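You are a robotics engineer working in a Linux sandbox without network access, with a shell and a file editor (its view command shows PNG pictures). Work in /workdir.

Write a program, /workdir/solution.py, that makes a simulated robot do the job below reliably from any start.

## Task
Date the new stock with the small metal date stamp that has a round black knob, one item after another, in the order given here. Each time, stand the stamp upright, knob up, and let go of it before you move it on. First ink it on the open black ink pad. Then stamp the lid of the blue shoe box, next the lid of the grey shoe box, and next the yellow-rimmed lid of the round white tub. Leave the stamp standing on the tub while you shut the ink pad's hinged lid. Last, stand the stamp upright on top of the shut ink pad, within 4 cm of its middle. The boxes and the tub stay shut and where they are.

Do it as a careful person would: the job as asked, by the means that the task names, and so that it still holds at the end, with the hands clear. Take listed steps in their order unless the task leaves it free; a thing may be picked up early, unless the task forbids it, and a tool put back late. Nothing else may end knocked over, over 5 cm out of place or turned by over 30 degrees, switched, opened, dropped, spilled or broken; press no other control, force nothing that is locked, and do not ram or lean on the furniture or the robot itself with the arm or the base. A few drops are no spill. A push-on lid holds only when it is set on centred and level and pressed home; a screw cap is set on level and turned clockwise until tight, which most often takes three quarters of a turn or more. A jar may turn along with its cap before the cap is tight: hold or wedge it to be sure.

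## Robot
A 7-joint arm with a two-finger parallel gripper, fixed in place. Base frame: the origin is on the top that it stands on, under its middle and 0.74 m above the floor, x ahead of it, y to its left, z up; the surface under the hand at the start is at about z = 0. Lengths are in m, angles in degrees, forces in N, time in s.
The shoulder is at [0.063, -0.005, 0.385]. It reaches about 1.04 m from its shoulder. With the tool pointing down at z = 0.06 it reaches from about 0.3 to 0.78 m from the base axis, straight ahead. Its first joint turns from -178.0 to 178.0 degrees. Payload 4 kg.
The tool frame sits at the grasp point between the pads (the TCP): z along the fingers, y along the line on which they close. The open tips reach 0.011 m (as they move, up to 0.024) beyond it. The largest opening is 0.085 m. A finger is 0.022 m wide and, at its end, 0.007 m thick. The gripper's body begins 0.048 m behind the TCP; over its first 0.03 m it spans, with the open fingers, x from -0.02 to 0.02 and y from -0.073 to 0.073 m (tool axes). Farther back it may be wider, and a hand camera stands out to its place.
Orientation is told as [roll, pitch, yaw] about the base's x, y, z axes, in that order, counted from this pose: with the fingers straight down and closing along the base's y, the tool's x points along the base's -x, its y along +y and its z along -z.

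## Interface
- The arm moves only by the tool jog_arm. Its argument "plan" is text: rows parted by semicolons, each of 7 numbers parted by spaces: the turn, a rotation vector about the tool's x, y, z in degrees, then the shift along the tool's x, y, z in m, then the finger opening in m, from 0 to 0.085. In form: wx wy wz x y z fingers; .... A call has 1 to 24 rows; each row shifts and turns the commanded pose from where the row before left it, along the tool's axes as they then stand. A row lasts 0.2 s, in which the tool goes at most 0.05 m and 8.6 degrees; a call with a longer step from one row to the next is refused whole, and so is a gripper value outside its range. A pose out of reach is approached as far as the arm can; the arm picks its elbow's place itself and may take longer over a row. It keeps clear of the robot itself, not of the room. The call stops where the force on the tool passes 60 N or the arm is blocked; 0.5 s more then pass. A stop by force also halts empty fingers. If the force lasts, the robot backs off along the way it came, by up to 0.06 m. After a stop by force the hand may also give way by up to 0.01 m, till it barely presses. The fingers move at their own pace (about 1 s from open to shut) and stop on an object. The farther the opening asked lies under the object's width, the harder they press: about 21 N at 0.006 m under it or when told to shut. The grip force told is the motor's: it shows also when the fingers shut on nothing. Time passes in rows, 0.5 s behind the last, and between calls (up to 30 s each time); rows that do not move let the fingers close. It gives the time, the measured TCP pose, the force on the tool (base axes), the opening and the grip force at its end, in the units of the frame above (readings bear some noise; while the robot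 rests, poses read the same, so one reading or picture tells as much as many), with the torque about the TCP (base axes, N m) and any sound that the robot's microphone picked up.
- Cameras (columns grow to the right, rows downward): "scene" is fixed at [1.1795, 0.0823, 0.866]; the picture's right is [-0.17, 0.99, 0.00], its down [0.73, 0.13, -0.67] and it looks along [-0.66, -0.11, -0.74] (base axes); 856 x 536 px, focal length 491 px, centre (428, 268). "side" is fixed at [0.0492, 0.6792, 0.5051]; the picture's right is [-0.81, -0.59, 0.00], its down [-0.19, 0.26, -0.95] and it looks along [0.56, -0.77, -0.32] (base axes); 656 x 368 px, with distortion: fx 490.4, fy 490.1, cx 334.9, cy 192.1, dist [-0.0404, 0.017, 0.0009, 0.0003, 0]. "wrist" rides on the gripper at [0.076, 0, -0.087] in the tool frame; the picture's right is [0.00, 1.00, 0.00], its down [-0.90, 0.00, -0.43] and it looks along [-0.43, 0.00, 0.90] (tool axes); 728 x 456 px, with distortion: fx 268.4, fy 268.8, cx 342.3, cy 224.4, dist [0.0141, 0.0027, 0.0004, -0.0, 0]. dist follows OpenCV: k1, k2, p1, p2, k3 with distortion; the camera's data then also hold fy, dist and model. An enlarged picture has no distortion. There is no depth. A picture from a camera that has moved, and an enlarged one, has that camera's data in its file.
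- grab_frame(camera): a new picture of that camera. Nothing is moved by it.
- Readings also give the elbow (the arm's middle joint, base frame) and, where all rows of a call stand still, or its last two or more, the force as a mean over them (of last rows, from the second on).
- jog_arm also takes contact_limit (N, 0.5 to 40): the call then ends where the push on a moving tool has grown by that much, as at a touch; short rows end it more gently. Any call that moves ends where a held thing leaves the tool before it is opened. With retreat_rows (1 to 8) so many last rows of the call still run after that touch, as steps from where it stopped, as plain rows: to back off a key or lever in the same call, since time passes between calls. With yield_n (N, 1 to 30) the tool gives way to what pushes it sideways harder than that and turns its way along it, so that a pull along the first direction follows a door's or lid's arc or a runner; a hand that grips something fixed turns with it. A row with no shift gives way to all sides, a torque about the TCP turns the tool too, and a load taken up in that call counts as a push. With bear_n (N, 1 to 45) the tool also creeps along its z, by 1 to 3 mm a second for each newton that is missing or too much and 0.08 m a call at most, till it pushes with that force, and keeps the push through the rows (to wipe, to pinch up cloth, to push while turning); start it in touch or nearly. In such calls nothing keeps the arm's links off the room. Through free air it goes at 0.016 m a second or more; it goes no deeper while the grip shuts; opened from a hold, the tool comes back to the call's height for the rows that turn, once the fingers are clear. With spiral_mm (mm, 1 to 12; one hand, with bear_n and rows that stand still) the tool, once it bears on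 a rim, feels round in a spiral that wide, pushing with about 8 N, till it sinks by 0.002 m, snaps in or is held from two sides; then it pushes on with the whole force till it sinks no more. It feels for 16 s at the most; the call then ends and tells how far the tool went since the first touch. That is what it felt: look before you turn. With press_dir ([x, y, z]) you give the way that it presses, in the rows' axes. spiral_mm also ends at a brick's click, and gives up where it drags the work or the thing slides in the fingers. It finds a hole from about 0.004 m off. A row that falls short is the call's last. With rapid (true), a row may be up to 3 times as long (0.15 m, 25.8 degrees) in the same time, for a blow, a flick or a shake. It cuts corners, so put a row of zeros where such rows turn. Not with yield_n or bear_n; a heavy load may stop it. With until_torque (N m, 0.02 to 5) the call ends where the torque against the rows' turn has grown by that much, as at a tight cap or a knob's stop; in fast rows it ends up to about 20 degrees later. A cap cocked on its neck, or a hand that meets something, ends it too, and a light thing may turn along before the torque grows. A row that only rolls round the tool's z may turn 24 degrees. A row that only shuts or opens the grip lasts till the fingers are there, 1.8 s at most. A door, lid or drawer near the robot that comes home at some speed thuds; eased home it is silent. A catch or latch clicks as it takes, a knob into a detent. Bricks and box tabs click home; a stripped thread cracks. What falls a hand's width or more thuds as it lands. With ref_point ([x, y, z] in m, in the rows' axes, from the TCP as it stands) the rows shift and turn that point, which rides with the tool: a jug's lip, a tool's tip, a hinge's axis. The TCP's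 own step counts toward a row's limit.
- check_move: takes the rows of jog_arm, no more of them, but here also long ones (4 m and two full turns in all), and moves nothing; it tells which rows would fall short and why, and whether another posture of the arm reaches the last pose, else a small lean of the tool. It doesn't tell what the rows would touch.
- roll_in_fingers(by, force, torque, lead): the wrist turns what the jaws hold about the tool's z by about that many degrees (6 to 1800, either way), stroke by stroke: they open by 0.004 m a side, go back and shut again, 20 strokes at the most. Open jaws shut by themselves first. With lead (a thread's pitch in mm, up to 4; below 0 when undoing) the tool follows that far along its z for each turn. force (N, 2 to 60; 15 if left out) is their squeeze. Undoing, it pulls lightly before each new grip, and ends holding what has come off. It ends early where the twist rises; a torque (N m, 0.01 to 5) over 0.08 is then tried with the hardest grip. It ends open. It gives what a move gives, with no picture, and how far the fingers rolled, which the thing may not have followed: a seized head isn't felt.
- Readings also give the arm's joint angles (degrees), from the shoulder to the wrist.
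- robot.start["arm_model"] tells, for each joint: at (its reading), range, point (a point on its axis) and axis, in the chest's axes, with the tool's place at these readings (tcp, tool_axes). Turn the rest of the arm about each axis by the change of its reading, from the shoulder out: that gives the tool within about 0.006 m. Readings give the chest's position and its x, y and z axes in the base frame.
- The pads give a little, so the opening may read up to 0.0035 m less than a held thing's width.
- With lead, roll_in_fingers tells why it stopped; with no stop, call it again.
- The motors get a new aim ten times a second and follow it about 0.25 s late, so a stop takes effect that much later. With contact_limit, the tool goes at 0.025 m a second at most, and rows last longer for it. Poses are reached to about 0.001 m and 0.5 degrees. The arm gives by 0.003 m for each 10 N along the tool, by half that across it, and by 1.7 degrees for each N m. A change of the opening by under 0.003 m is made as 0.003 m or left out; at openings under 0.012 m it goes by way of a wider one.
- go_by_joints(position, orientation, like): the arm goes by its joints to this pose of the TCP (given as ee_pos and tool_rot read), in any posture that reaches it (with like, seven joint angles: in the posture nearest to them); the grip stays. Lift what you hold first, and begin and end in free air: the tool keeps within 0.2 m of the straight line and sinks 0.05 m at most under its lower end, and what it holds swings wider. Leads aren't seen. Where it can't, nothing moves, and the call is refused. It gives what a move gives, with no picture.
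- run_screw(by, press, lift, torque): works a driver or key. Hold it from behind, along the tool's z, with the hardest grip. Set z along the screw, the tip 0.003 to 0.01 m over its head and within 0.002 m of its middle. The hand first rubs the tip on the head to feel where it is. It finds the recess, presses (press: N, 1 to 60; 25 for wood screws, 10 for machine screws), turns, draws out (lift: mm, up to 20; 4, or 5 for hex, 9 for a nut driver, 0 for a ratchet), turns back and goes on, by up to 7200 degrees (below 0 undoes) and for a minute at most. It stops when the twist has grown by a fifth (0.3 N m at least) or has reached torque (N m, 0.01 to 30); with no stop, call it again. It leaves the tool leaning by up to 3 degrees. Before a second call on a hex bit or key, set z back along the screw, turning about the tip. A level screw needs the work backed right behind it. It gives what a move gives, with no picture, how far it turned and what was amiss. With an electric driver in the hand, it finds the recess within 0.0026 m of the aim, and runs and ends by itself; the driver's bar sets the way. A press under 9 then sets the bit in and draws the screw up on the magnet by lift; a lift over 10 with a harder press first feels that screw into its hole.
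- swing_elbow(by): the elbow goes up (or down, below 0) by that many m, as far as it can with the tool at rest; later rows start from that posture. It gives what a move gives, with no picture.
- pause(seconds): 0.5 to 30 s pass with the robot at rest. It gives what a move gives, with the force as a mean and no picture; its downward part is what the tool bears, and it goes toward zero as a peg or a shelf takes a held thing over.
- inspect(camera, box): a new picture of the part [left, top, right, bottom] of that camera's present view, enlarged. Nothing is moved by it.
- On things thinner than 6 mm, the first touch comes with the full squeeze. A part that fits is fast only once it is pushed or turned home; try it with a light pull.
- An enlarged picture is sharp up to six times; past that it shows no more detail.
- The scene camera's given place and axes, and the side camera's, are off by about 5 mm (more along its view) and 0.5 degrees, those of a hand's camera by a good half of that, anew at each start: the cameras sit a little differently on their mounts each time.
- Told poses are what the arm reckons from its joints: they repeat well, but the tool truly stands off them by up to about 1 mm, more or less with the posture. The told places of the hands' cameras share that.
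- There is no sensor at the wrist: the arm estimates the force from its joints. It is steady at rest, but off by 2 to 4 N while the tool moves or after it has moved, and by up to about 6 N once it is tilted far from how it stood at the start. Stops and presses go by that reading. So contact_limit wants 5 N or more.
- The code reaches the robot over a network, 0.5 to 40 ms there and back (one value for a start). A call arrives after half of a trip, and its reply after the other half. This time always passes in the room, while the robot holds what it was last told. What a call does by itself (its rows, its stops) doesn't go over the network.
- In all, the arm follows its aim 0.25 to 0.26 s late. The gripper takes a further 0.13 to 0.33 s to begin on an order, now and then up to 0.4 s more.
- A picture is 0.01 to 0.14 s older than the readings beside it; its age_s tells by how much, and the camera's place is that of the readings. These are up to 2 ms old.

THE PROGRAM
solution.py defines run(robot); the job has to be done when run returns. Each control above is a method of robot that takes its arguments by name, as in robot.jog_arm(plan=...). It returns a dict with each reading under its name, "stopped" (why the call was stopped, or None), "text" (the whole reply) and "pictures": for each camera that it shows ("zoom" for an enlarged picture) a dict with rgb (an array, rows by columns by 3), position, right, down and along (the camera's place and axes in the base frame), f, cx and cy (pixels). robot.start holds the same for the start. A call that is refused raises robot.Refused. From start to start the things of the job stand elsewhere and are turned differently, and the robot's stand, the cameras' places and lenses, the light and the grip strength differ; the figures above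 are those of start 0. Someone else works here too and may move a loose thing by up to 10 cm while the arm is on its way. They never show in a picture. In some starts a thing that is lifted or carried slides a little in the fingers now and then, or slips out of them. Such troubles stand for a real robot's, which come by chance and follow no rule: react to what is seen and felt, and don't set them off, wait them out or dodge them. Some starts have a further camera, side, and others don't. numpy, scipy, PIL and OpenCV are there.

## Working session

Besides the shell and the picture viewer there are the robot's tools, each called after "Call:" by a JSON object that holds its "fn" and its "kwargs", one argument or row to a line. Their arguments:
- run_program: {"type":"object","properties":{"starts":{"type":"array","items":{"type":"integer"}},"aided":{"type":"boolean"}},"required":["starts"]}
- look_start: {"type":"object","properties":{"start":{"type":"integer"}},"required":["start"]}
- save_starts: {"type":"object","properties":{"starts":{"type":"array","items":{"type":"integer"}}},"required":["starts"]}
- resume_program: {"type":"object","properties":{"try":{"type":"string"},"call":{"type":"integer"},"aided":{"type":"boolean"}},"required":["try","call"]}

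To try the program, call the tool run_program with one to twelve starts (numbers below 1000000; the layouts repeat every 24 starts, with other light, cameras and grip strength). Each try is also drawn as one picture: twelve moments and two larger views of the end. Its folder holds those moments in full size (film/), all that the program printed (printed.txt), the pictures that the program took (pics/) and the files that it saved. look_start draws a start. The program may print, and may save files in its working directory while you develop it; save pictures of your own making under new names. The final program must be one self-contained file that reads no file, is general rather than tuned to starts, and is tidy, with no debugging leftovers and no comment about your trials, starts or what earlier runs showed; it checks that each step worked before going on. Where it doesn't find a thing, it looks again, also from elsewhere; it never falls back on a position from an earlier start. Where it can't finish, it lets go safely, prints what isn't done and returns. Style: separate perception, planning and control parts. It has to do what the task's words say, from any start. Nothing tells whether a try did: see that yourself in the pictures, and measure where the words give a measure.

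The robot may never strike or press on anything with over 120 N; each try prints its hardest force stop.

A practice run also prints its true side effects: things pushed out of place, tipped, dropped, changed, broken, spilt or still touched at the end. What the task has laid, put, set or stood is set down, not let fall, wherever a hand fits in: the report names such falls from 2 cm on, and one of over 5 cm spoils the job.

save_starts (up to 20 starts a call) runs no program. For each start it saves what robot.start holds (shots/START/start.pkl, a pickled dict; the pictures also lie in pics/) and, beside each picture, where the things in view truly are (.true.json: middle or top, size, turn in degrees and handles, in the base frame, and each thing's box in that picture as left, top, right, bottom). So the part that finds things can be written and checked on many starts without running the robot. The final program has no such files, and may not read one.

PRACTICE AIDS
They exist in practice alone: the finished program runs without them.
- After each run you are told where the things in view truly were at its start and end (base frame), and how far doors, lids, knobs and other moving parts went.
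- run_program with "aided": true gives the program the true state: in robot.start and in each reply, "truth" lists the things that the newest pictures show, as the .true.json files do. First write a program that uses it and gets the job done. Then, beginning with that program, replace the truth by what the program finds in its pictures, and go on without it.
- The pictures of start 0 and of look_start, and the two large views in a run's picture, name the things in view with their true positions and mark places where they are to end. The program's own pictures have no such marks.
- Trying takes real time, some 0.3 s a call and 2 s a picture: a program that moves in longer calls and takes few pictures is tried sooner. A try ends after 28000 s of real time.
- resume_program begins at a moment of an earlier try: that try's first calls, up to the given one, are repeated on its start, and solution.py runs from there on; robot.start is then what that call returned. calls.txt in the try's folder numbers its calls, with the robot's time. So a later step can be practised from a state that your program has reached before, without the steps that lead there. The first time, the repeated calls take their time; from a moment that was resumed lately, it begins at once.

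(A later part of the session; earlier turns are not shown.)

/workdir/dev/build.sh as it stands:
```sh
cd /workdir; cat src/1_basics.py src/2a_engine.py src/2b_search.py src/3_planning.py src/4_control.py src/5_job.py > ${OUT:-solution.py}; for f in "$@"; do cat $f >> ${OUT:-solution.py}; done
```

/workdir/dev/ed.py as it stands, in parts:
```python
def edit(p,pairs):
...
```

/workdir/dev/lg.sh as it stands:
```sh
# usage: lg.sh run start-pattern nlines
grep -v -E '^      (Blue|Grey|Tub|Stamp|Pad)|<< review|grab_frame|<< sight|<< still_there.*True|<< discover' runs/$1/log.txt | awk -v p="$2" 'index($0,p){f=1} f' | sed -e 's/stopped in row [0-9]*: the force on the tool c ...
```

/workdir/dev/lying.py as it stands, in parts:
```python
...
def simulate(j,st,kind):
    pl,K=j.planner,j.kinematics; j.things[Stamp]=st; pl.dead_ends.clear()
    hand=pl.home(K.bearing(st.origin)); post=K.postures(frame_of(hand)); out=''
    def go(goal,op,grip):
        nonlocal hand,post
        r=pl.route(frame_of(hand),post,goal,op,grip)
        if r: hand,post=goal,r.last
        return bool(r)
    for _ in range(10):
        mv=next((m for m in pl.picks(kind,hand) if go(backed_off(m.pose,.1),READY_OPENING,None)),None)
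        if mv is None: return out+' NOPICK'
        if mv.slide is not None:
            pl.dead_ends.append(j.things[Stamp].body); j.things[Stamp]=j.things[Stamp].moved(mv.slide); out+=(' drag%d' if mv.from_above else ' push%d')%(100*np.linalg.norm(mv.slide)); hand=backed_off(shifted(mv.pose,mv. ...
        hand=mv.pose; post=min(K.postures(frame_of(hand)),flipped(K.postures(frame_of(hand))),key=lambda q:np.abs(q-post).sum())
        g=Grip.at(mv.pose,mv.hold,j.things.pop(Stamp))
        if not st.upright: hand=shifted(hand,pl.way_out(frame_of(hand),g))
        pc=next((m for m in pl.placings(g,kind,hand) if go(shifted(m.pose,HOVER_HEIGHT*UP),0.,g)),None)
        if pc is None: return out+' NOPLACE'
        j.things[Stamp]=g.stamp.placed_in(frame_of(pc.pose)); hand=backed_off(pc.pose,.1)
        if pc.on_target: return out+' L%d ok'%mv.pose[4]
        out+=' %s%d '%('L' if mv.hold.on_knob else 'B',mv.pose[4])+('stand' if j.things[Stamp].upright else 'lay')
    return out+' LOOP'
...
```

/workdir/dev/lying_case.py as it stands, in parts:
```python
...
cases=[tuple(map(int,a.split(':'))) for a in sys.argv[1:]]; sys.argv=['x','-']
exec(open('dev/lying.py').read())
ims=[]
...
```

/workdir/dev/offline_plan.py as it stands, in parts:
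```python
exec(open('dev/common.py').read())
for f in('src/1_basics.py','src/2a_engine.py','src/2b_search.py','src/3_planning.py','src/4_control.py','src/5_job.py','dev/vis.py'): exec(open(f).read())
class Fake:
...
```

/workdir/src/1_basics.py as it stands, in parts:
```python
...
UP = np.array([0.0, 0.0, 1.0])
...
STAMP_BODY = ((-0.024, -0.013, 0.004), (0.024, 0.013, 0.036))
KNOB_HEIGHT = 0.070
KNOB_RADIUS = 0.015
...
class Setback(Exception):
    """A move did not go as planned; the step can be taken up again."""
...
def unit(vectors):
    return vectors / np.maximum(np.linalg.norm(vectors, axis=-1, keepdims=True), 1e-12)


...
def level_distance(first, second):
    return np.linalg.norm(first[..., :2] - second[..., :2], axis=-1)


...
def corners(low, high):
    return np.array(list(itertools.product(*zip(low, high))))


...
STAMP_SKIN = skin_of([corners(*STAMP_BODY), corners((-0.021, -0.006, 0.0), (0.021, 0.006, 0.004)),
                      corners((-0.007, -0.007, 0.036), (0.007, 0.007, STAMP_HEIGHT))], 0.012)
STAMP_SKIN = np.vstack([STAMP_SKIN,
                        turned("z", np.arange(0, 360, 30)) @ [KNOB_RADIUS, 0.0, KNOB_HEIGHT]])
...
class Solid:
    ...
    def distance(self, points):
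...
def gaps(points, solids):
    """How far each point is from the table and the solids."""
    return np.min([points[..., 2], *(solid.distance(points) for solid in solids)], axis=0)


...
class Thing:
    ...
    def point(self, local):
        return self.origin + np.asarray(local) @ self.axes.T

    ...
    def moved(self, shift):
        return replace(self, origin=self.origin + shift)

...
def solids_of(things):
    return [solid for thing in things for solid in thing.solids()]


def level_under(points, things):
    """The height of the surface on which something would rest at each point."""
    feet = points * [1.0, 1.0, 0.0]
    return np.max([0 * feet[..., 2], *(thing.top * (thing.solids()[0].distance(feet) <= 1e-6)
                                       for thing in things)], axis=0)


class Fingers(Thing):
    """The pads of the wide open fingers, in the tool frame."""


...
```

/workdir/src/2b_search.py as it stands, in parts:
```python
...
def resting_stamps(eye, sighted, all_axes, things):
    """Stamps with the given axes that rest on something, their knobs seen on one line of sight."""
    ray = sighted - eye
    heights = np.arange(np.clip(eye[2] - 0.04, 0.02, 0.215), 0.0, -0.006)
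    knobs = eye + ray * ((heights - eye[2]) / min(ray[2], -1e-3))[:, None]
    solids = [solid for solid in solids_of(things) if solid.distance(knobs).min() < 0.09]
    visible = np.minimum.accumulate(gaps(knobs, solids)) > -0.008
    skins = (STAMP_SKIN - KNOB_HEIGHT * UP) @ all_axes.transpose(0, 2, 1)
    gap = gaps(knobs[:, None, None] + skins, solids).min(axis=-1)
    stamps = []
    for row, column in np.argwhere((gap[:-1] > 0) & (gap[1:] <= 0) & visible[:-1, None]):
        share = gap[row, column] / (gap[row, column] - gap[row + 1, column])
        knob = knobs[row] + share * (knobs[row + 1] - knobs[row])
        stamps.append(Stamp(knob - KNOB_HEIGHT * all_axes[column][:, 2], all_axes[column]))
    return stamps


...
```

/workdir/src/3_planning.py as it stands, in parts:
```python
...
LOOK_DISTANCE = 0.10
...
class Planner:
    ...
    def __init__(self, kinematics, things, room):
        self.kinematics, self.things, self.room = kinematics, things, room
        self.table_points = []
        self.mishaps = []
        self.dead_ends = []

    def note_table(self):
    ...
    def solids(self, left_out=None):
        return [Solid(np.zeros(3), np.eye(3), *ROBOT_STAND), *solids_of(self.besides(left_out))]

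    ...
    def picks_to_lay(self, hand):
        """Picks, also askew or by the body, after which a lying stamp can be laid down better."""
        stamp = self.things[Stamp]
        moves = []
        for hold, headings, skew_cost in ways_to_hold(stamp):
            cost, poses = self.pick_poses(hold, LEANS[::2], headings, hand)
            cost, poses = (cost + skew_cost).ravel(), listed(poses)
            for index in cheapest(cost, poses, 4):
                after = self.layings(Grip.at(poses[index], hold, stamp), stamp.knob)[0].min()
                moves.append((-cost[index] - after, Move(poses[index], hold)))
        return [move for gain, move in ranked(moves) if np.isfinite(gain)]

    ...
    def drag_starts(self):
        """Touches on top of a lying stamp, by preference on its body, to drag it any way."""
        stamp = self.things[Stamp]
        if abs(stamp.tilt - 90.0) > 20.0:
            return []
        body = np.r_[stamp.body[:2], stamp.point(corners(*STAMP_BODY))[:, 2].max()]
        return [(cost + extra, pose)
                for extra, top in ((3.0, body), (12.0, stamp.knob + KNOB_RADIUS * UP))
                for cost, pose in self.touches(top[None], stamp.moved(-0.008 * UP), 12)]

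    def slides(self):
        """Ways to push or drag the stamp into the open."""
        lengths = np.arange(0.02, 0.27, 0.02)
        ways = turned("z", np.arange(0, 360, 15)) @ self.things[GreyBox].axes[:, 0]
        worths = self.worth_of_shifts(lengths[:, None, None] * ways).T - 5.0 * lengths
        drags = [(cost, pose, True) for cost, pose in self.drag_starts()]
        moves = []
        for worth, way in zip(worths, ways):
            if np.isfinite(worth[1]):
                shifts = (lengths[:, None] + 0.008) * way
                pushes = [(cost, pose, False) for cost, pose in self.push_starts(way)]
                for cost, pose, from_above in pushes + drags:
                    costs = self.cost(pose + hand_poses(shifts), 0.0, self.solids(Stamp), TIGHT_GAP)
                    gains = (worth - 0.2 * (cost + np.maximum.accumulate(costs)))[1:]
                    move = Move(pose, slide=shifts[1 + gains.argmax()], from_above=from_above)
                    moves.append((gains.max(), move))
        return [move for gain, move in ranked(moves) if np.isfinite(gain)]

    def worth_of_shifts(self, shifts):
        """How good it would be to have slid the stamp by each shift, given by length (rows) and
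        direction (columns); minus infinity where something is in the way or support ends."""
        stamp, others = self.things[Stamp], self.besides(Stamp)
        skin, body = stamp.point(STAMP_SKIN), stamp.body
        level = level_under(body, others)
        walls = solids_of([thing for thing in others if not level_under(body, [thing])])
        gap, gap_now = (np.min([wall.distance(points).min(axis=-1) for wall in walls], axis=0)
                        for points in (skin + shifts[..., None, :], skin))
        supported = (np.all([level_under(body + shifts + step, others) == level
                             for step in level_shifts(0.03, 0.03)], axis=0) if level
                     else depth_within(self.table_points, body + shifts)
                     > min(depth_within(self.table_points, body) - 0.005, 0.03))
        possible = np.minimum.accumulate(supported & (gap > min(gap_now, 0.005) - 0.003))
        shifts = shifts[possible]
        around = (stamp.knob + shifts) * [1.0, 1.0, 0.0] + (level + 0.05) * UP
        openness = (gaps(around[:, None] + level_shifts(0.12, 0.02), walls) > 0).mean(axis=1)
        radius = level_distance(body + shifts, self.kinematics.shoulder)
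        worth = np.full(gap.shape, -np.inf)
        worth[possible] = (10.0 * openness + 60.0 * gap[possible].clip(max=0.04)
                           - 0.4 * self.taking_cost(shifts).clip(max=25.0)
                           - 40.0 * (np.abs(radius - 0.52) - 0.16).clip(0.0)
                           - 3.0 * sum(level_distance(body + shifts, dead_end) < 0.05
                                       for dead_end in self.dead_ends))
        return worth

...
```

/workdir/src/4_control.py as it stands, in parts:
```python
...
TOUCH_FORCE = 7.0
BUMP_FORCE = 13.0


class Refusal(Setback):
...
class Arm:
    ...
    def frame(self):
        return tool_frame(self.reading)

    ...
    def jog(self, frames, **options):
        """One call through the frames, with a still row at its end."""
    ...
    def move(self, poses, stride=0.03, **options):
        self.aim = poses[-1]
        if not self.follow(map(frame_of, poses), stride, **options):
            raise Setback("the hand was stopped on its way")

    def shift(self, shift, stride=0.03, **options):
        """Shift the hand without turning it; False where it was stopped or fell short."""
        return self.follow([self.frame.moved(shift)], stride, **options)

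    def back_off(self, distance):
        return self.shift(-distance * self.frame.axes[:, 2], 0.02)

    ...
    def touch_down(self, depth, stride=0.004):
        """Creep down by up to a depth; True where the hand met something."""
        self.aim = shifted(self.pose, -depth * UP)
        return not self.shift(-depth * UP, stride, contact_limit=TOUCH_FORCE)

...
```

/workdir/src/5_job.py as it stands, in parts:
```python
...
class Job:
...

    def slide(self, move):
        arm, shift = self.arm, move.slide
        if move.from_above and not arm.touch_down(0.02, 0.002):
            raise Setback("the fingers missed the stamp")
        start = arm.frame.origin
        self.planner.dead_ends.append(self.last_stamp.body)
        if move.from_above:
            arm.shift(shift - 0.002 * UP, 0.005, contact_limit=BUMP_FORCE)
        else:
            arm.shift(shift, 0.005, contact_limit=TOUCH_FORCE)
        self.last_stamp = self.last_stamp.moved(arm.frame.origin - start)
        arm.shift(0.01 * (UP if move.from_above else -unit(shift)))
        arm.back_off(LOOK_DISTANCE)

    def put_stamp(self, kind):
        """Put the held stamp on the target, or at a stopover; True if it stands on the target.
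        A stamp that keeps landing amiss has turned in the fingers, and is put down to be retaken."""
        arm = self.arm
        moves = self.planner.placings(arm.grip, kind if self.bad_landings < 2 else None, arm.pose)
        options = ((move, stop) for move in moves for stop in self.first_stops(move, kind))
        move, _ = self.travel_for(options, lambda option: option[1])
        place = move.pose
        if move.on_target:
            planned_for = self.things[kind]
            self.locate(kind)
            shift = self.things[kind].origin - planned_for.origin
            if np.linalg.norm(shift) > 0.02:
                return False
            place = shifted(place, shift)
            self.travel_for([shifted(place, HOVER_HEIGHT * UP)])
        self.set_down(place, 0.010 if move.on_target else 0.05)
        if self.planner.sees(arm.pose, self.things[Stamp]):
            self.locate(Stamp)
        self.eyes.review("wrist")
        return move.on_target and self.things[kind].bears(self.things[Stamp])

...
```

```bash
cd /workdir; f(){ grep -E -A14 '<< travel_for.*Move' runs/$1/log.txt | grep -E 'travel_for.*Move|jog|pau|slide' | sed -e 's/stopped in row [0-9]*: the force on the tool changed.*/TOUCH/' -e 's/, /,/g' | awk -v a=$2 '/^ +[0-9]+ /{n=$1} n>=a' | cut -c1-170 | head -$3; }; f 017_start19 86 44; echo; f 017_start9 126 22; echo; f 017_start7 46 24
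```

```text
   92 jog 151.2 [0.5838,-0.1685,0.1661] [19.8,15.1,-179.8] 0.0 [-7,40,2,105,45,24,-34] [-1,-1,2]  
   93 jog 152.5 [0.5981,-0.1886,0.1175] [20.2,14.7,179.7] 0.0 [-7,48,5,102,47,19,-36] [0,-2,1]  
   94 jog 154.8 [0.6086,-0.2028,0.0821] [20.1,15.2,-180.0] 0.0 [-6,53,8,100,48,14,-38] [0,-1,3]  
>> slide(Move([0.608,-0.203,0.075,-0.026,15.0,-20.0] [0.069,0.259,0.0] (False,True)))
   95 jog 156.9 [0.6089,-0.2023,0.0737] [20.1,15.2,-180.0] 0.0 [-6,54,9,99,48,13,-38] [0,-2,1] TOUCH
   96 jog 161.2 [0.6309,-0.1169,0.0731] [20.1,15.2,-180.0] 0.0 [4,55,9,97,44,19,-43] [0,-2,2]  
   97 jog 165.6 [0.6547,-0.03,0.0725] [20.1,15.2,-180.0] 0.0 [12,57,7,90,39,27,-46] [-1,-3,0]  
   98 jog 169.9 [0.6769,0.0568,0.0724] [20.1,15.2,-180.0] 0.0 [18,60,3,80,36,37,-49] [0,-3,3]  
   99 jog 170.8 [0.677,0.057,0.0821] [20.1,15.2,-180.0] 0.0 [18,59,3,80,36,38,-48] [-1,-1,1]  
   100 jog 172.5 [0.6519,0.0904,0.1731] [20.0,15.4,-179.9] 0.0 [21,49,1,83,33,46,-46] [0,-3,1]  
<< travel_for(..) -> Move([0.629,-0.173,0.051,-0.847,0.0,0.0] [0.002,0.108,0.0] (False,True))  1.0s
   116 jog 201.4 [0.6284,-0.1732,0.1513] [0.0,0.0,179.2] 0.0 [-18,53,-1,72,1,56,16] [1,-1,1]  
   117 jog 202.7 [0.6282,-0.1735,0.0962] [0.0,-0.1,179.2] 0.0 [-18,58,-1,73,1,50,16] [-1,-1,1]  
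   118 jog 205.0 [0.6282,-0.1737,0.0577] [0.0,0.0,178.7] 0.0 [-18,61,-1,73,1,46,15] [1,-2,0]  
>> slide(Move([0.629,-0.173,0.051,-0.847,0.0,0.0] [0.002,0.108,0.0] (False,True)))
   119 jog 207.0 [0.6293,-0.1739,0.0506] [0.0,0.0,178.7] 0.0 [-18,62,-1,73,1,45,15] [0,-2,2] TOUCH
   120 jog 212.1 [0.631,-0.0659,0.048] [0.0,0.0,178.7] 0.0 [-6,60,0,78,0,42,6] [1,-2,2]  
   121 jog 213.0 [0.6307,-0.0657,0.058] [0.0,0.0,178.7] 0.0 [-6,59,0,78,0,42,6] [2,-2,2]  
   122 jog 214.7 [0.6306,-0.0654,0.1584] [0.0,0.0,178.7] 0.0 [-6,50,0,77,0,53,6] [1,-2,1]  
<< slide -> None  0.0s
<< travel_for(..) -> Move([0.629,-0.174,0.052,-0.076,0.0,0.0] [0.0,0.108,0.0] (False,True))  1.0s
   140 jog 245.2 [0.6287,-0.1749,0.1518] [-0.1,0.1,179.9] 0.0 [-17,53,0,72,0,56,17] [0,0,1]  
   141 jog 246.5 [0.6284,-0.1736,0.0975] [-0.1,0.0,179.9] 0.0 [-17,58,0,73,0,50,17] [0,-2,1]  
   142 jog 248.8 [0.6283,-0.1742,0.0574] [0.4,-0.2,179.9] 0.0 [-17,61,0,73,0,46,16] [1,-1,3]  
>> slide(Move([0.629,-0.174,0.052,-0.076,0.0,0.0] [0.0,0.108,0.0] (False,True)))
   143 jog 250.8 [0.6283,-0.1742,0.0506] [0.4,-0.2,179.9] 0.0 [-17,62,0,73,0,45,17] [0,-2,2] TOUCH
   144 jog 256.0 [0.6284,-0.0666,0.0475] [0.4,-0.2,179.9] 0.0 [-6,60,1,78,-1,41,7] [1,-2,0]  
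   145 jog 256.9 [0.6285,-0.0667,0.0579] [0.4,-0.2,179.9] 0.0 [-6,59,1,78,-1,42,7] [0,-1,1]  
   146 jog 258.6 [0.6287,-0.0661,0.1578] [0.4,-0.2,179.9] 0.0 [-6,50,1,77,-1,53,7] [0,0,1]  
<< slide -> None  0.0s
<< travel_for(..) -> Move([0.626,-0.176,0.052,-0.035,0.0,0.0] [0.0,0.108,0.0] (False,True))  1.1s
   164 jog 288.7 [0.6262,-0.1755,0.1523] [-0.1,-0.2,-180.0] 0.0 [-17,53,0,72,0,56,17] [-1,-1,0]  
   165 jog 290.0 [0.6261,-0.1753,0.0984] [-0.1,-0.2,-180.0] 0.0 [-17,57,0,73,0,50,17] [1,-2,2]  
   166 jog 292.5 [0.627,-0.1752,0.058] [0.2,0.2,180.0] 0.0 [-17,61,0,74,0,45,17] [1,-2,1]  
>> slide(Move([0.626,-0.176,0.052,-0.035,0.0,0.0] [0.0,0.108,0.0] (False,True)))
   167 jog 294.4 [0.628,-0.1755,0.0507] [0.2,0.1,180.0] 0.0 [-17,62,0,73,0,45,17] [-1,-2,4] TOUCH
   168 jog 299.6 [0.6278,-0.0668,0.0487] [0.2,0.2,180.0] 0.0 [-6,60,1,79,-1,41,8] [0,-1,1]  
   169 jog 300.5 [0.6282,-0.0673,0.0585] [0.2,0.2,180.0] 0.0 [-6,59,1,79,-1,42,8] [-1,-1,1]  
   170 jog 302.2 [0.6271,-0.0672,0.1584] [0.2,0.2,180.0] 0.0 [-6,49,1,78,-1,52,7] [-1,-3,3]  
<< slide -> None  0.0s
<< travel_for(..) -> Move([0.625,-0.177,0.052,-0.035,0.0,0.0] [0.0,0.108,0.0] (False,True))  1.0s
   188 jog 331.9 [0.6249,-0.1766,0.1535] [0.2,-0.1,-179.8] 0.0 [-17,52,0,72,0,55,18] [0,-2,2]  
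   189 jog 333.2 [0.6256,-0.1775,0.0978] [-0.2,0.0,179.7] 0.0 [-18,57,0,73,0,49,18] [-1,-3,2]  
   190 jog 335.5 [0.6259,-0.1763,0.0583] [0.2,0.2,-180.0] 0.0 [-17,61,0,74,0,45,18] [1,-1,2]  

   133 jog 211.1 [0.8494,0.0244,0.1466] [-40.2,0.1,107.0] 0.0 [-6,61,-6,72,-42,14,-30] [0,0,2]  
   134 jog 212.4 [0.886,0.0366,0.1068] [-40.1,0.1,107.0] 0.0 [-3,68,-2,61,-42,17,-34] [-2,0,3]  
   135 jog 214.8 [0.9095,0.0437,0.0771] [-39.8,-0.1,107.0] 0.0 [0,74,2,51,-41,20,-38] [-2,0,3]  
>> slide(Move([0.911,0.043,0.071,-73.111,0.0,40.0] [-0.046,-0.014,0.0] (False,True)))
   136 jog 217.0 [0.9101,0.044,0.0702] [-39.8,-0.1,107.0] 0.0 [-1,75,2,51,-41,20,-38] [1,1,4] TOUCH
   137 jog 219.8 [0.8639,0.03,0.0686] [-39.8,-0.1,106.9] 0.0 [-7,70,-9,66,-41,10,-28] [1,-1,3]  
   138 jog 220.7 [0.8642,0.0298,0.0778] [-39.8,-0.1,106.9] 0.0 [-6,69,-8,66,-42,11,-28] [0,-2,3]  
   139 jog 222.4 [0.8025,0.0109,0.1545] [-39.8,-0.1,106.8] 0.0 [-13,56,-14,83,-41,7,-25] [0,0,4]  
<< slide -> None  0.0s
<< travel_for(..) -> Move([0.911,0.045,0.072,106.889,-5.0,-40.0] [-0.084,-0.026,0.0] (False,True))  0.5s
   157 jog 254.6 [0.8476,0.0325,0.1481] [40.2,-4.8,-73.1] 0.0 [-4,60,-7,74,-24,8,134] [-2,-1,3]  
   158 jog 255.9 [0.8856,0.0403,0.1084] [39.9,-5.2,-73.0] 0.0 [-1,67,-2,62,-28,12,135] [1,-1,2]  
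   159 jog 258.2 [0.911,0.0442,0.0775] [40.1,-4.8,-73.0] 0.0 [0,74,0,53,-28,15,133] [-1,-1,3]  
>> slide(Move([0.911,0.045,0.072,106.889,-5.0,-40.0] [-0.084,-0.026,0.0] (False,True)))
   160 jog 260.3 [0.9117,0.0443,0.0706] [40.1,-4.8,-73.0] 0.0 [0,74,-1,53,-28,14,133] [-1,-1,4] TOUCH
   161 jog 264.6 [0.8267,0.019,0.0699] [40.1,-4.8,-73.0] 0.0 [-10,67,-15,77,-22,-3,140] [-2,0,3]  
   162 jog 265.6 [0.8263,0.0188,0.0792] [40.1,-4.8,-73.0] 0.0 [-10,66,-15,78,-22,-2,140] [1,0,3]  
   163 jog 267.3 [0.7631,0.006,0.1552] [40.1,-4.8,-73.0] 0.0 [-15,53,-18,94,-20,-4,138] [2,0,2]  
<< slide -> None  0.0s
   164 jog 269.4 [0.763,0.006,0.1548] [40.1,-4.8,-73.0] 0.0848 [-15,53,-18,94,-20,-4,138] [2,0,2]  
<< travel_for(..) -> Move([0.911,0.044,0.072,106.889,-5.0,-40.0] [-0.084,-0.026,0.0] (False,True))  0.5s
   182 jog 303.8 [0.8474,0.032,0.1483] [40.0,-5.1,-72.9] 0.0 [-4,60,-6,74,-24,8,134] [-1,0,4]  

   52 jog 93.2 [0.2945,0.0254,0.1693] [-40.0,15.1,-105.3] 0.0 [-12,44,0,112,-15,65,104] [1,0,0]  
   53 jog 94.5 [0.2619,0.0472,0.1249] [-40.0,15.0,-105.4] 0.0 [-11,49,-2,119,-17,53,105] [2,1,1]  
   54 jog 96.8 [0.2397,0.0619,0.0953] [-40.0,15.1,-105.3] 0.0 [-11,53,-4,123,-19,45,107] [1,0,1]  
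>> slide(Move([0.238,0.061,0.095,74.739,15.0,40.0] [0.188,-0.001,0.0] (False,False)))
   55 jog 98.8 [0.2639,0.0615,0.0971] [-40.6,15.0,-105.4] 0.0 [-10,54,-2,118,-19,50,106] [-1,1,4] TOUCH
   56 jog 99.7 [0.2557,0.0613,0.0952] [-39.9,15.3,-105.2] 0.0 [-10,53,-3,120,-19,48,106] [0,1,0]  
   57 jog 101.4 [0.312,0.0257,0.1695] [-39.9,15.2,-105.2] 0.0 [-12,45,-1,109,-15,67,103] [0,1,2]  
<< slide -> None  0.0s
<< travel_for(..) -> Move([0.239,0.062,0.095,74.597,15.0,40.0] [0.188,-0.001,0.0] (False,False))  1.3s
   74 jog 132.6 [0.2953,0.0257,0.1692] [-39.9,15.2,-105.4] 0.0 [-12,44,0,112,-15,65,104] [2,1,2]  
   75 jog 133.9 [0.2617,0.0475,0.125] [-39.9,15.2,-105.4] 0.0 [-11,49,-2,119,-18,53,106] [1,0,1]  
   76 jog 136.2 [0.2395,0.062,0.0952] [-40.1,14.8,-105.4] 0.0 [-11,53,-3,123,-19,45,106] [0,0,0]  
>> slide(Move([0.239,0.062,0.095,74.597,15.0,40.0] [0.188,-0.001,0.0] (False,False)))
   77 jog 138.2 [0.263,0.062,0.0962] [-40.7,14.8,-105.5] 0.0 [-9,54,-2,118,-19,50,105] [0,0,4] TOUCH
   78 jog 139.1 [0.2537,0.0622,0.0939] [-40.0,15.0,-105.4] 0.0 [-10,54,-3,120,-20,47,106] [1,2,1]  
   79 jog 140.8 [0.3111,0.0258,0.1685] [-40.0,15.0,-105.3] 0.0 [-12,45,-1,109,-15,67,102] [2,0,0]  
<< slide -> None  0.0s
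<< travel_for(..) -> Move([0.239,0.062,0.095,74.625,15.0,40.0] [0.188,-0.001,0.0] (False,False))  1.2s
   96 jog 172.2 [0.2953,0.0263,0.1694] [-39.9,15.0,-105.1] 0.0 [-12,44,0,112,-15,65,104] [2,0,0]  
   97 jog 173.5 [0.2621,0.0473,0.1249] [-39.9,15.0,-105.2] 0.0 [-11,49,-2,119,-18,53,106] [1,1,0]  
   98 jog 175.8 [0.2407,0.0617,0.0951] [-39.9,15.0,-105.7] 0.0 [-11,53,-3,123,-20,45,107] [1,0,1]  
>> slide(Move([0.239,0.062,0.095,74.625,15.0,40.0] [0.188,-0.001,0.0] (False,False)))
   99 jog 177.8 [0.2656,0.0616,0.0974] [-40.5,15.0,-105.8] 0.0 [-10,54,-2,118,-19,50,105] [-1,1,4] TOUCH
   100 jog 178.7 [0.2569,0.0614,0.0946] [-40.3,15.1,-105.7] 0.0 [-10,54,-3,119,-20,48,106] [1,1,2]  
```

```bash
cd /workdir; awk '/^ +[0-9]+ /{n=$1} n>=156' runs/017_start7/log.txt | grep -E 'measure|candidates|>> find|travel_for|RAISED|TOUCH|stopped' | sed -e 's/, /,/g' -e 's/tyaw[^)]*//g' -e 's/stopped in row [0-9]*: the force on the tool changed.*/TOUCH/' | cut -c1-330 | head -40
```

```text
<< travel_for(..) -> Move([0.242,0.062,0.095,74.641,15.0,40.0] [0.168,-0.001,0.0] (False,False))  1.3s
<< measure(Stamp([0.274,0.07,0.0] yaw 27 tilt 0 dir 0)) -> [0.602,Stamp([0.274,0.071,0.0] yaw 25 tilt 0 dir 0 ERR [0,0,-1] )]  0.9s
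   165 jog 297.3 [0.2654,0.0617,0.0965] [-40.3,15.2,-105.2] 0.0 [-10,54,-3,118,-19,50,106] [-2,0,4] TOUCH
>> find(Stamp([0.298,0.069,0.002] yaw 25 tilt 0 dir 0))
<< candidates(Stamp([0.298,0.069,0.002] yaw 25 tilt 0 dir 0),[..,..,..],6) -> [[0.425,Stamp([0.334,0.063,0.026] yaw 93 tilt 0 dir 0 ERR [59,-8,25] )],[0.363,Stamp([0.498,-0.031,0.128] yaw 135 tilt 90 dir 0 ERR [264,-101,87] )],[0.339,Stamp([0.274,0.073,0.0] yaw 13 tilt 0 dir 0 ERR [-1,2,-1] )],[0.286,Stamp([0.575,0.117,0.098] ya
<< measure(Stamp([0.334,0.063,0.026] yaw 93 tilt 0 dir 0)) -> [0.242,Stamp([0.281,0.078,0.144] yaw 133 tilt 90 dir -2 ERR [46,6,103] )]  0.9s
<< measure(Stamp([0.334,0.063,0.026] yaw 93 tilt 0 dir 0)) -> [0.305,Stamp([0.288,-0.01,0.068] yaw -179 tilt 88 dir 91 ERR [12,-41,28] )]  2.1s
<< measure(Stamp([0.334,0.063,0.026] yaw 93 tilt 0 dir 0)) -> [0.308,Stamp([0.289,0.069,0.048] yaw 8 tilt 0 dir 0 ERR [14,-2,47] )]  2.0s
<< measure(Stamp([0.498,-0.031,0.128] yaw 135 tilt 90 dir 0)) -> [0.290,Stamp([0.579,0.037,0.013] yaw -3 tilt 0 dir 0 ERR [304,-34,13] )]  2.0s
<< measure(Stamp([0.498,-0.031,0.128] yaw 135 tilt 90 dir 0)) -> [0.254,Stamp([0.581,0.039,0.013] yaw 169 tilt 0 dir 0 ERR [306,-32,13] )]  2.0s
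<< measure(Stamp([0.498,-0.031,0.128] yaw 135 tilt 90 dir 0)) -> [0.312,Stamp([0.578,0.036,0.013] yaw -3 tilt 0 dir 0 ERR [303,-35,13] )]  1.9s
<< measure(Stamp([0.575,0.117,0.098] yaw 122 tilt 90 dir -13)) -> [0.403,Stamp([0.611,0.079,0.072] yaw 87 tilt 0 dir 0 ERR [336,8,71] )]  2.0s
<< measure(Stamp([0.611,0.079,0.072] yaw 87 tilt 0 dir 0)) -> [0.457,Stamp([0.603,0.084,0.072] yaw 87 tilt 0 dir 0 ERR [328,13,71] )]  2.1s
<< measure(Stamp([0.603,0.084,0.072] yaw 87 tilt 0 dir 0)) -> [0.355,Stamp([0.607,0.084,0.072] yaw 86 tilt 0 dir 0 ERR [332,13,71] )]  2.0s
<< travel_for(..) -> Move([0.603,0.084,0.142,68.771,-20.0,0.0] Hold(height=0.07,width=0.03,opening=0.052) (False,False))  1.2s
<< measure(Stamp([0.603,0.084,0.072] yaw 87 tilt 0 dir 0)) -> [0.205,Stamp([0.536,-0.062,0.081] yaw -136 tilt 90 dir 89 ERR [262,-93,40] )]  0.9s
<< candidates(Stamp([0.603,0.084,0.072] yaw 87 tilt 0 dir 0),[..]) -> []  1.1s
>> find(Stamp([0.603,0.084,0.072] yaw 87 tilt 0 dir 0))
<< candidates(Stamp([0.603,0.084,0.072] yaw 87 tilt 0 dir 0),[..,..,..],6) -> [[0.356,Stamp([0.498,-0.03,0.129] yaw 135 tilt 90 dir 0 ERR [264,-101,88] )],[0.311,Stamp([0.361,0.076,0.116] yaw -0 tilt 0 dir 0 ERR [86,5,116] )],[0.289,Stamp([0.576,0.116,0.1] yaw 122 tilt 90 dir -13 ERR [340,36,59] )]]  4.5s
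<< measure(Stamp([0.498,-0.03,0.129] yaw 135 tilt 90 dir 0)) -> [0.353,Stamp([0.581,0.035,0.013] yaw -4 tilt 0 dir 0 ERR [306,-36,12] )]  2.1s
<< measure(Stamp([0.498,-0.03,0.129] yaw 135 tilt 90 dir 0)) -> [0.328,Stamp([0.58,0.038,0.013] yaw -3 tilt 0 dir 0 ERR [305,-33,13] )]  2.1s
<< measure(Stamp([0.498,-0.03,0.129] yaw 135 tilt 90 dir 0)) -> [0.308,Stamp([0.578,0.036,0.013] yaw -3 tilt 0 dir 0 ERR [303,-35,12] )]  2.1s
<< measure(Stamp([0.361,0.076,0.116] yaw -0 tilt 0 dir 0)) -> [0.470,Stamp([0.297,0.077,0.049] yaw 22 tilt 0 dir 0 ERR [22,6,49] )]  2.5s
<< measure(Stamp([0.297,0.077,0.049] yaw 22 tilt 0 dir 0)) -> [0.468,Stamp([0.29,0.076,0.049] yaw 30 tilt 0 dir 0 ERR [15,5,49] )]  2.6s
<< measure(Stamp([0.297,0.077,0.049] yaw 22 tilt 0 dir 0)) -> [0.410,Stamp([0.293,0.068,0.049] yaw 27 tilt 0 dir 0 ERR [18,-3,49] )]  2.0s
<< measure(Stamp([0.576,0.116,0.1] yaw 122 tilt 90 dir -13)) -> [0.426,Stamp([0.611,0.079,0.072] yaw 88 tilt 0 dir 0 ERR [336,8,72] )]  2.0s
<< measure(Stamp([0.611,0.079,0.072] yaw 88 tilt 0 dir 0)) -> [0.421,Stamp([0.603,0.075,0.072] yaw 86 tilt 0 dir 0 ERR [328,4,72] )]  2.0s
<< measure(Stamp([0.611,0.079,0.072] yaw 88 tilt 0 dir 0)) -> [0.440,Stamp([0.602,0.083,0.072] yaw 87 tilt 0 dir 0 ERR [327,12,72] )]  2.1s
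<< travel_for(..) -> Move([0.261,0.064,0.145,14.347,-20.0,40.0] [0.168,-0.002,0.0] (False,False))  5.7s
<< measure(Stamp([0.297,0.077,0.049] yaw 22 tilt 0 dir 0)) -> [0.670,Stamp([0.274,0.069,0.0] yaw 31 tilt 0 dir 0 ERR [-1,-2,-1] )]  1.1s
<< travel_for(..) -> Move([0.242,0.061,0.095,74.347,15.0,40.0] [0.168,-0.002,0.0] (False,False))  1.4s
<< measure(Stamp([0.274,0.069,0.0] yaw 31 tilt 0 dir 0)) -> [0.606,Stamp([0.275,0.07,0.0] yaw 28 tilt 0 dir 0 ERR [0,-1,-1] )]  1.0s
   261 jog 524.7 [0.266,0.0615,0.0961] [-40.6,15.0,-105.6] 0.0 [-10,54,-3,118,-19,50,105] [-1,0,5] TOUCH
```

```bash
cd /workdir; cat dev/stampset.py dev/findset.py | cut -c1-220; grep -n "level_under" src/*.py | cut -c1-150
```

```text
exec(open('dev/lib.py').read())
import os,pickle
def parse(m):
    o=np.array(eval(m.group(1))); yaw,tilt,d=map(float,m.group(2,3,4))
    z=turned('z',d)@turned('y',tilt)@UP; h=turned('z',yaw)[:,0]
    x=UP if tilt==90 else unit(h-UP*(h@z)/z[2]) if abs(tilt-88)>.5 else unit(np.cross(z,UP))
    x=unit(x-z*(x@z)); return Stamp(o,np.column_stack([x,np.cross(z,x),z]))
def fits(run):
    last=None
    for l in open(f'runs/{run}/log.txt'):
        m=re.match(r'\s+(\d+) (inspect|grab_frame)',l)
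        if m: last=int(m.group(1))
        if l.startswith('<< measure(Stamp'):
            r=l.split('->')[1]; m=re.search(r'Stamp\((\[.*?\]) yaw (\S+) tilt (\S+) dir (\S+) ERR (\[.*?\])',r)
            if m: yield last,float(r[2:7]),parse(m),np.array(eval(m.group(5)))
if __name__=='__main__':
    ims={True:[],False:[]}
    for run in sorted(os.listdir('runs')):
        if run[:3]<sys.argv[1] or not os.path.exists(f'runs/{run}/log.txt'): continue
        for n,s,st,err in fits(run):
            ok=np.abs(err).max()<9
            if (ok and (s<.52 or not st.upright)) or (not ok and s>.36):
                v,T,d=rec_view(run,n); im=cv2.resize(crop(v,draw(v,st),st.point(.04*UP),.06),(160,160))
                cv2.putText(im,f'{run[1:3]}s{run[9:]}:{n} {s:.2f}',(2,12),0,.4,(0,255,255),1); ims[bool(ok)].append(im)
    for k,l in ims.items():
        print(k,len(l)); l=l[:80]
        while len(l)%10: l.append(0*l[0])
        cv2.imwrite(f'/tmp/{k}.png',np.vstack([np.hstack(l[i:i+10]) for i in range(0,len(l),10)]))
import sys; args=sys.argv[1:]; __name__='x'
exec(open('dev/stampset.py').read())
def cases(first):
    for run in sorted(os.listdir('runs')):
        if run[:3]<first or not os.path.exists(f'runs/{run}/log.txt'): continue
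        L=open(f'runs/{run}/log.txt').read().split('\n'); seen=[]
        for i,l in enumerate(L):
            if l.startswith('>> find(Stamp'):
                ns=[]
                for m in L[i+1:]:
                    g=re.match(r'\s+(\d+) grab_frame',m)
                    if g: ns.append(int(g.group(1)))
                    if m.startswith('<< candidates'): break
                c=np.array(load(f'runs/{run}/rec{ns[0]:03d}.pkl')['known']['date stamp']['centre'])
                if any(np.linalg.norm(c-s)<.02 for s in seen): continue
                seen.append(c); yield run,ns,np.array(eval(re.search(r'Stamp\((\[.*?\])',l).group(1)))
if args:
  ims=[]
  for idx,(run,ns,last) in enumerate(cases(args[0])):
    if idx%2!=int(args[1]): continue
    vs=[rec_view(run,n) for n in ns]; T=vs[-1][1]; T.pop(Stamp,None); t=vs[-1][2]['known']['date stamp']; c=np.array(t['centre'])
    e=Eyes.__new__(Eyes); e.things=T; like=Stamp(last); t0=time.time()
    C=e.candidates(like,[v[0] for v in vs],near(like,.3),6)
    d=[np.linalg.norm(f.point(.0405*UP)-c) for s,f in C]
    print(run,ns,'tilt',t['tilt'],'dist %.2f'%level_distance(c,last),' '.join('%.2f%s'%(s,'*' if x<.03 else '') for (s,f),x in list(zip(C,d))[:7]),'' if d and d[0]<.03 else 'MISS','%.1fs'%(time.time()-t0),flush=True)
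    if not(d and d[0]<.03):
        row=[cv2.resize(crop(v[0],v[0].rgb[:,:,::-1].copy(),c,.15),(300,300)) for v in vs]; ims.append(np.hstack((row+[0*row[0]])[:3]))
  if ims: cv2.imwrite(f'/tmp/miss{args[1]}.png',np.vstack(ims))
src/1_basics.py:245:def level_under(points, things):
src/3_planning.py:343:            if isinstance(box, Box) and level_under(point, [box]) for spot in self.spots_on(box)]
src/3_planning.py:471:        level = level_under(body, others)
src/3_planning.py:472:        walls = solids_of([thing for thing in others if not level_under(body, [thing])])
src/3_planning.py:475:        supported = (np.all([level_under(body + shifts + step, others) == level
```

```bash
cd /workdir; export OMP_NUM_THREADS=1; (python3 dev/findset.py 012 0 > /tmp/fa0.txt & python3 dev/findset.py 012 1 > /tmp/fb0.txt; wait); cat /tmp/fa0.txt /tmp/fb0.txt | wc -l; cat /tmp/fa0.txt /tmp/fb0.txt | grep MISS
python3 - <<'EOF'
import sys,re; sys.path.insert(0,'dev')
from ed import edit
edit('1_basics.py',[(('def level_under(points, things):','class Fingers'),'''def level_under(points, things):
    """The height of the surface on which something would rest at each point."""
    level = np.zeros(points.shape[:-1])
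    for thing in things:
        inside = thing.solids()[0].distance(points * [1.0, 1.0, 0.0] + 0.006 * UP) < -0.005
        level = np.where(inside, thing.top, level)
    return level


''')])
edit('2b_search.py',[(('    solids = [solid for solid in solids_of(things) if','        share = gap[row'),'''    things = [thing for thing in things if thing.solids()[0].distance(knobs).min() < 0.09]
    visible = np.minimum.accumulate(gaps(knobs, solids_of(things))) > -0.008
    skins = knobs[:, None, None] + (STAMP_SKIN - KNOB_HEIGHT * UP) @ all_axes.transpose(0, 2, 1)
    gap = (skins[..., 2] - level_under(skins, things)).min(axis=-1)
    lands = (gap[:-1] > 0) & (gap[1:] <= 0) & (gap[1:] > -0.015)
    stamps = []
    for row, column in np.argwhere(lands & visible[:-1, None]):
''')])
edit('3_planning.py',[
('''        self.dead_ends = []
''','''        self.slides_tried = []
'''),
('''        if abs(stamp.tilt - 90.0) > 20.0:
            return []
        body = np.r_[stamp.body[:2], stamp.point(corners(*STAMP_BODY))[:, 2].max()]
        return [(cost + extra, pose)
                for extra, top in ((3.0, body), (12.0, stamp.knob + KNOB_RADIUS * UP))
''','''        body = np.r_[stamp.body[:2], stamp.point(corners(*STAMP_BODY))[:, 2].max()]
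        return [(cost + extra, pose)
                for extra, top in ((3.0, body), (12.0, stamp.knob + KNOB_RADIUS * UP))
'''),
('"""Touches on top of a lying stamp, by preference on its body, to drag it any way."""','"""Touches on top of the stamp, by preference on its body, to drag it any way."""'),
('''        moves = []
        for worth, way in zip(worths, ways):
''','''        for start, way in self.slides_tried:
            if level_distance(start, self.things[Stamp].body) < 0.02:
                worths[ways @ way > 0.9] -= 1.0
        moves = []
        for worth, way in zip(worths, ways):
'''),
('''                           - 3.0 * sum(level_distance(body + shifts, dead_end) < 0.05
                                       for dead_end in self.dead_ends))
''','''                           - 3.0 * sum(level_distance(body + shifts, start) < 0.035
                                       for start, _ in self.slides_tried))
'''),
('''                    gains = (worth - 0.2 * (cost + np.maximum.accumulate(costs)))[1:]
''','''                    gains = (worth - 0.2 * (cost + np.maximum.accumulate(costs)))[1:]
'''),
])
edit('5_job.py',[(('    def slide(self, move):','    def put_stamp'),'''    def slide(self, move):
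        arm = self.arm
        self.planner.slides_tried.append((self.last_stamp.body, unit(move.slide)))
        self.planner.mishaps += [move.pose] * 2
        if move.from_above:
            if not arm.touch_down(0.02, 0.002):
                raise Setback("the fingers missed the stamp")
            arm.jog([arm.frame.moved(-DRAG_PRESS * UP)])
        start = arm.frame.origin
        arm.shift(move.slide + 0.0, 0.005, contact_limit=BUMP_FORCE)
        self.last_stamp = self.last_stamp.moved(arm.frame.origin - start)
        arm.shift(0.01 * (UP if move.from_above else -unit(move.slide)))
        arm.back_off(LOOK_DISTANCE)

''')])
s=open('dev/lying.py').read()
s=s.replace("pl.dead_ends.append(j.things[Stamp].body)","pl.slides_tried.append((j.things[Stamp].body,unit(mv.slide)))").replace("pl.dead_ends.clear()","pl.slides_tried.clear()")
open('dev/lying.py','w').write(s)
EOF
(python3 dev/findset.py 012 0 > /tmp/fa1.txt & python3 dev/findset.py 012 1 > /tmp/fb1.txt; wait); echo after; cat /tmp/fa1.txt /tmp/fb1.txt | wc -l; cat /tmp/fa1.txt /tmp/fb1.txt | grep MISS
```

```text
68
012_start6 [30, 31, 32] tilt 88 dist 0.25 0.28 0.25 MISS 4.7s
015_start19 [34, 35, 36] tilt 88 dist 0.06 0.58 0.33 0.30 0.38 MISS 5.3s
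013_start6 [50, 51, 52] tilt 88 dist 0.07 0.34 0.28 0.30 0.28 MISS 5.1s
015_start7 [58, 59, 60] tilt 88 dist 0.06 0.36 0.32 0.27 0.25 0.25 MISS 5.6s
after
68
012_start6 [30, 31, 32] tilt 88 dist 0.25 0.28 MISS 4.3s
013_start6 [50, 51, 52] tilt 88 dist 0.07  MISS 4.1s
015_start7 [58, 59, 60] tilt 88 dist 0.06 0.31 0.27 MISS 4.8s
```

```bash
cd /workdir; python3 - <<'EOF'
import sys,re; sys.path.insert(0,'dev')
from ed import edit
edit('4_control.py',[('BUMP_FORCE = 13.0\n','BUMP_FORCE = 13.0\nDRAG_PRESS = 0.004\n')])
edit('5_job.py',[('arm.shift(move.slide + 0.0, 0.005, contact_limit=BUMP_FORCE)','arm.shift(move.slide, 0.005, contact_limit=BUMP_FORCE if move.from_above else TOUCH_FORCE)')])
EOF
bash dev/build.sh dev/tap.py dev/seed.py dev/drop.py
```

```text
(no output)
```

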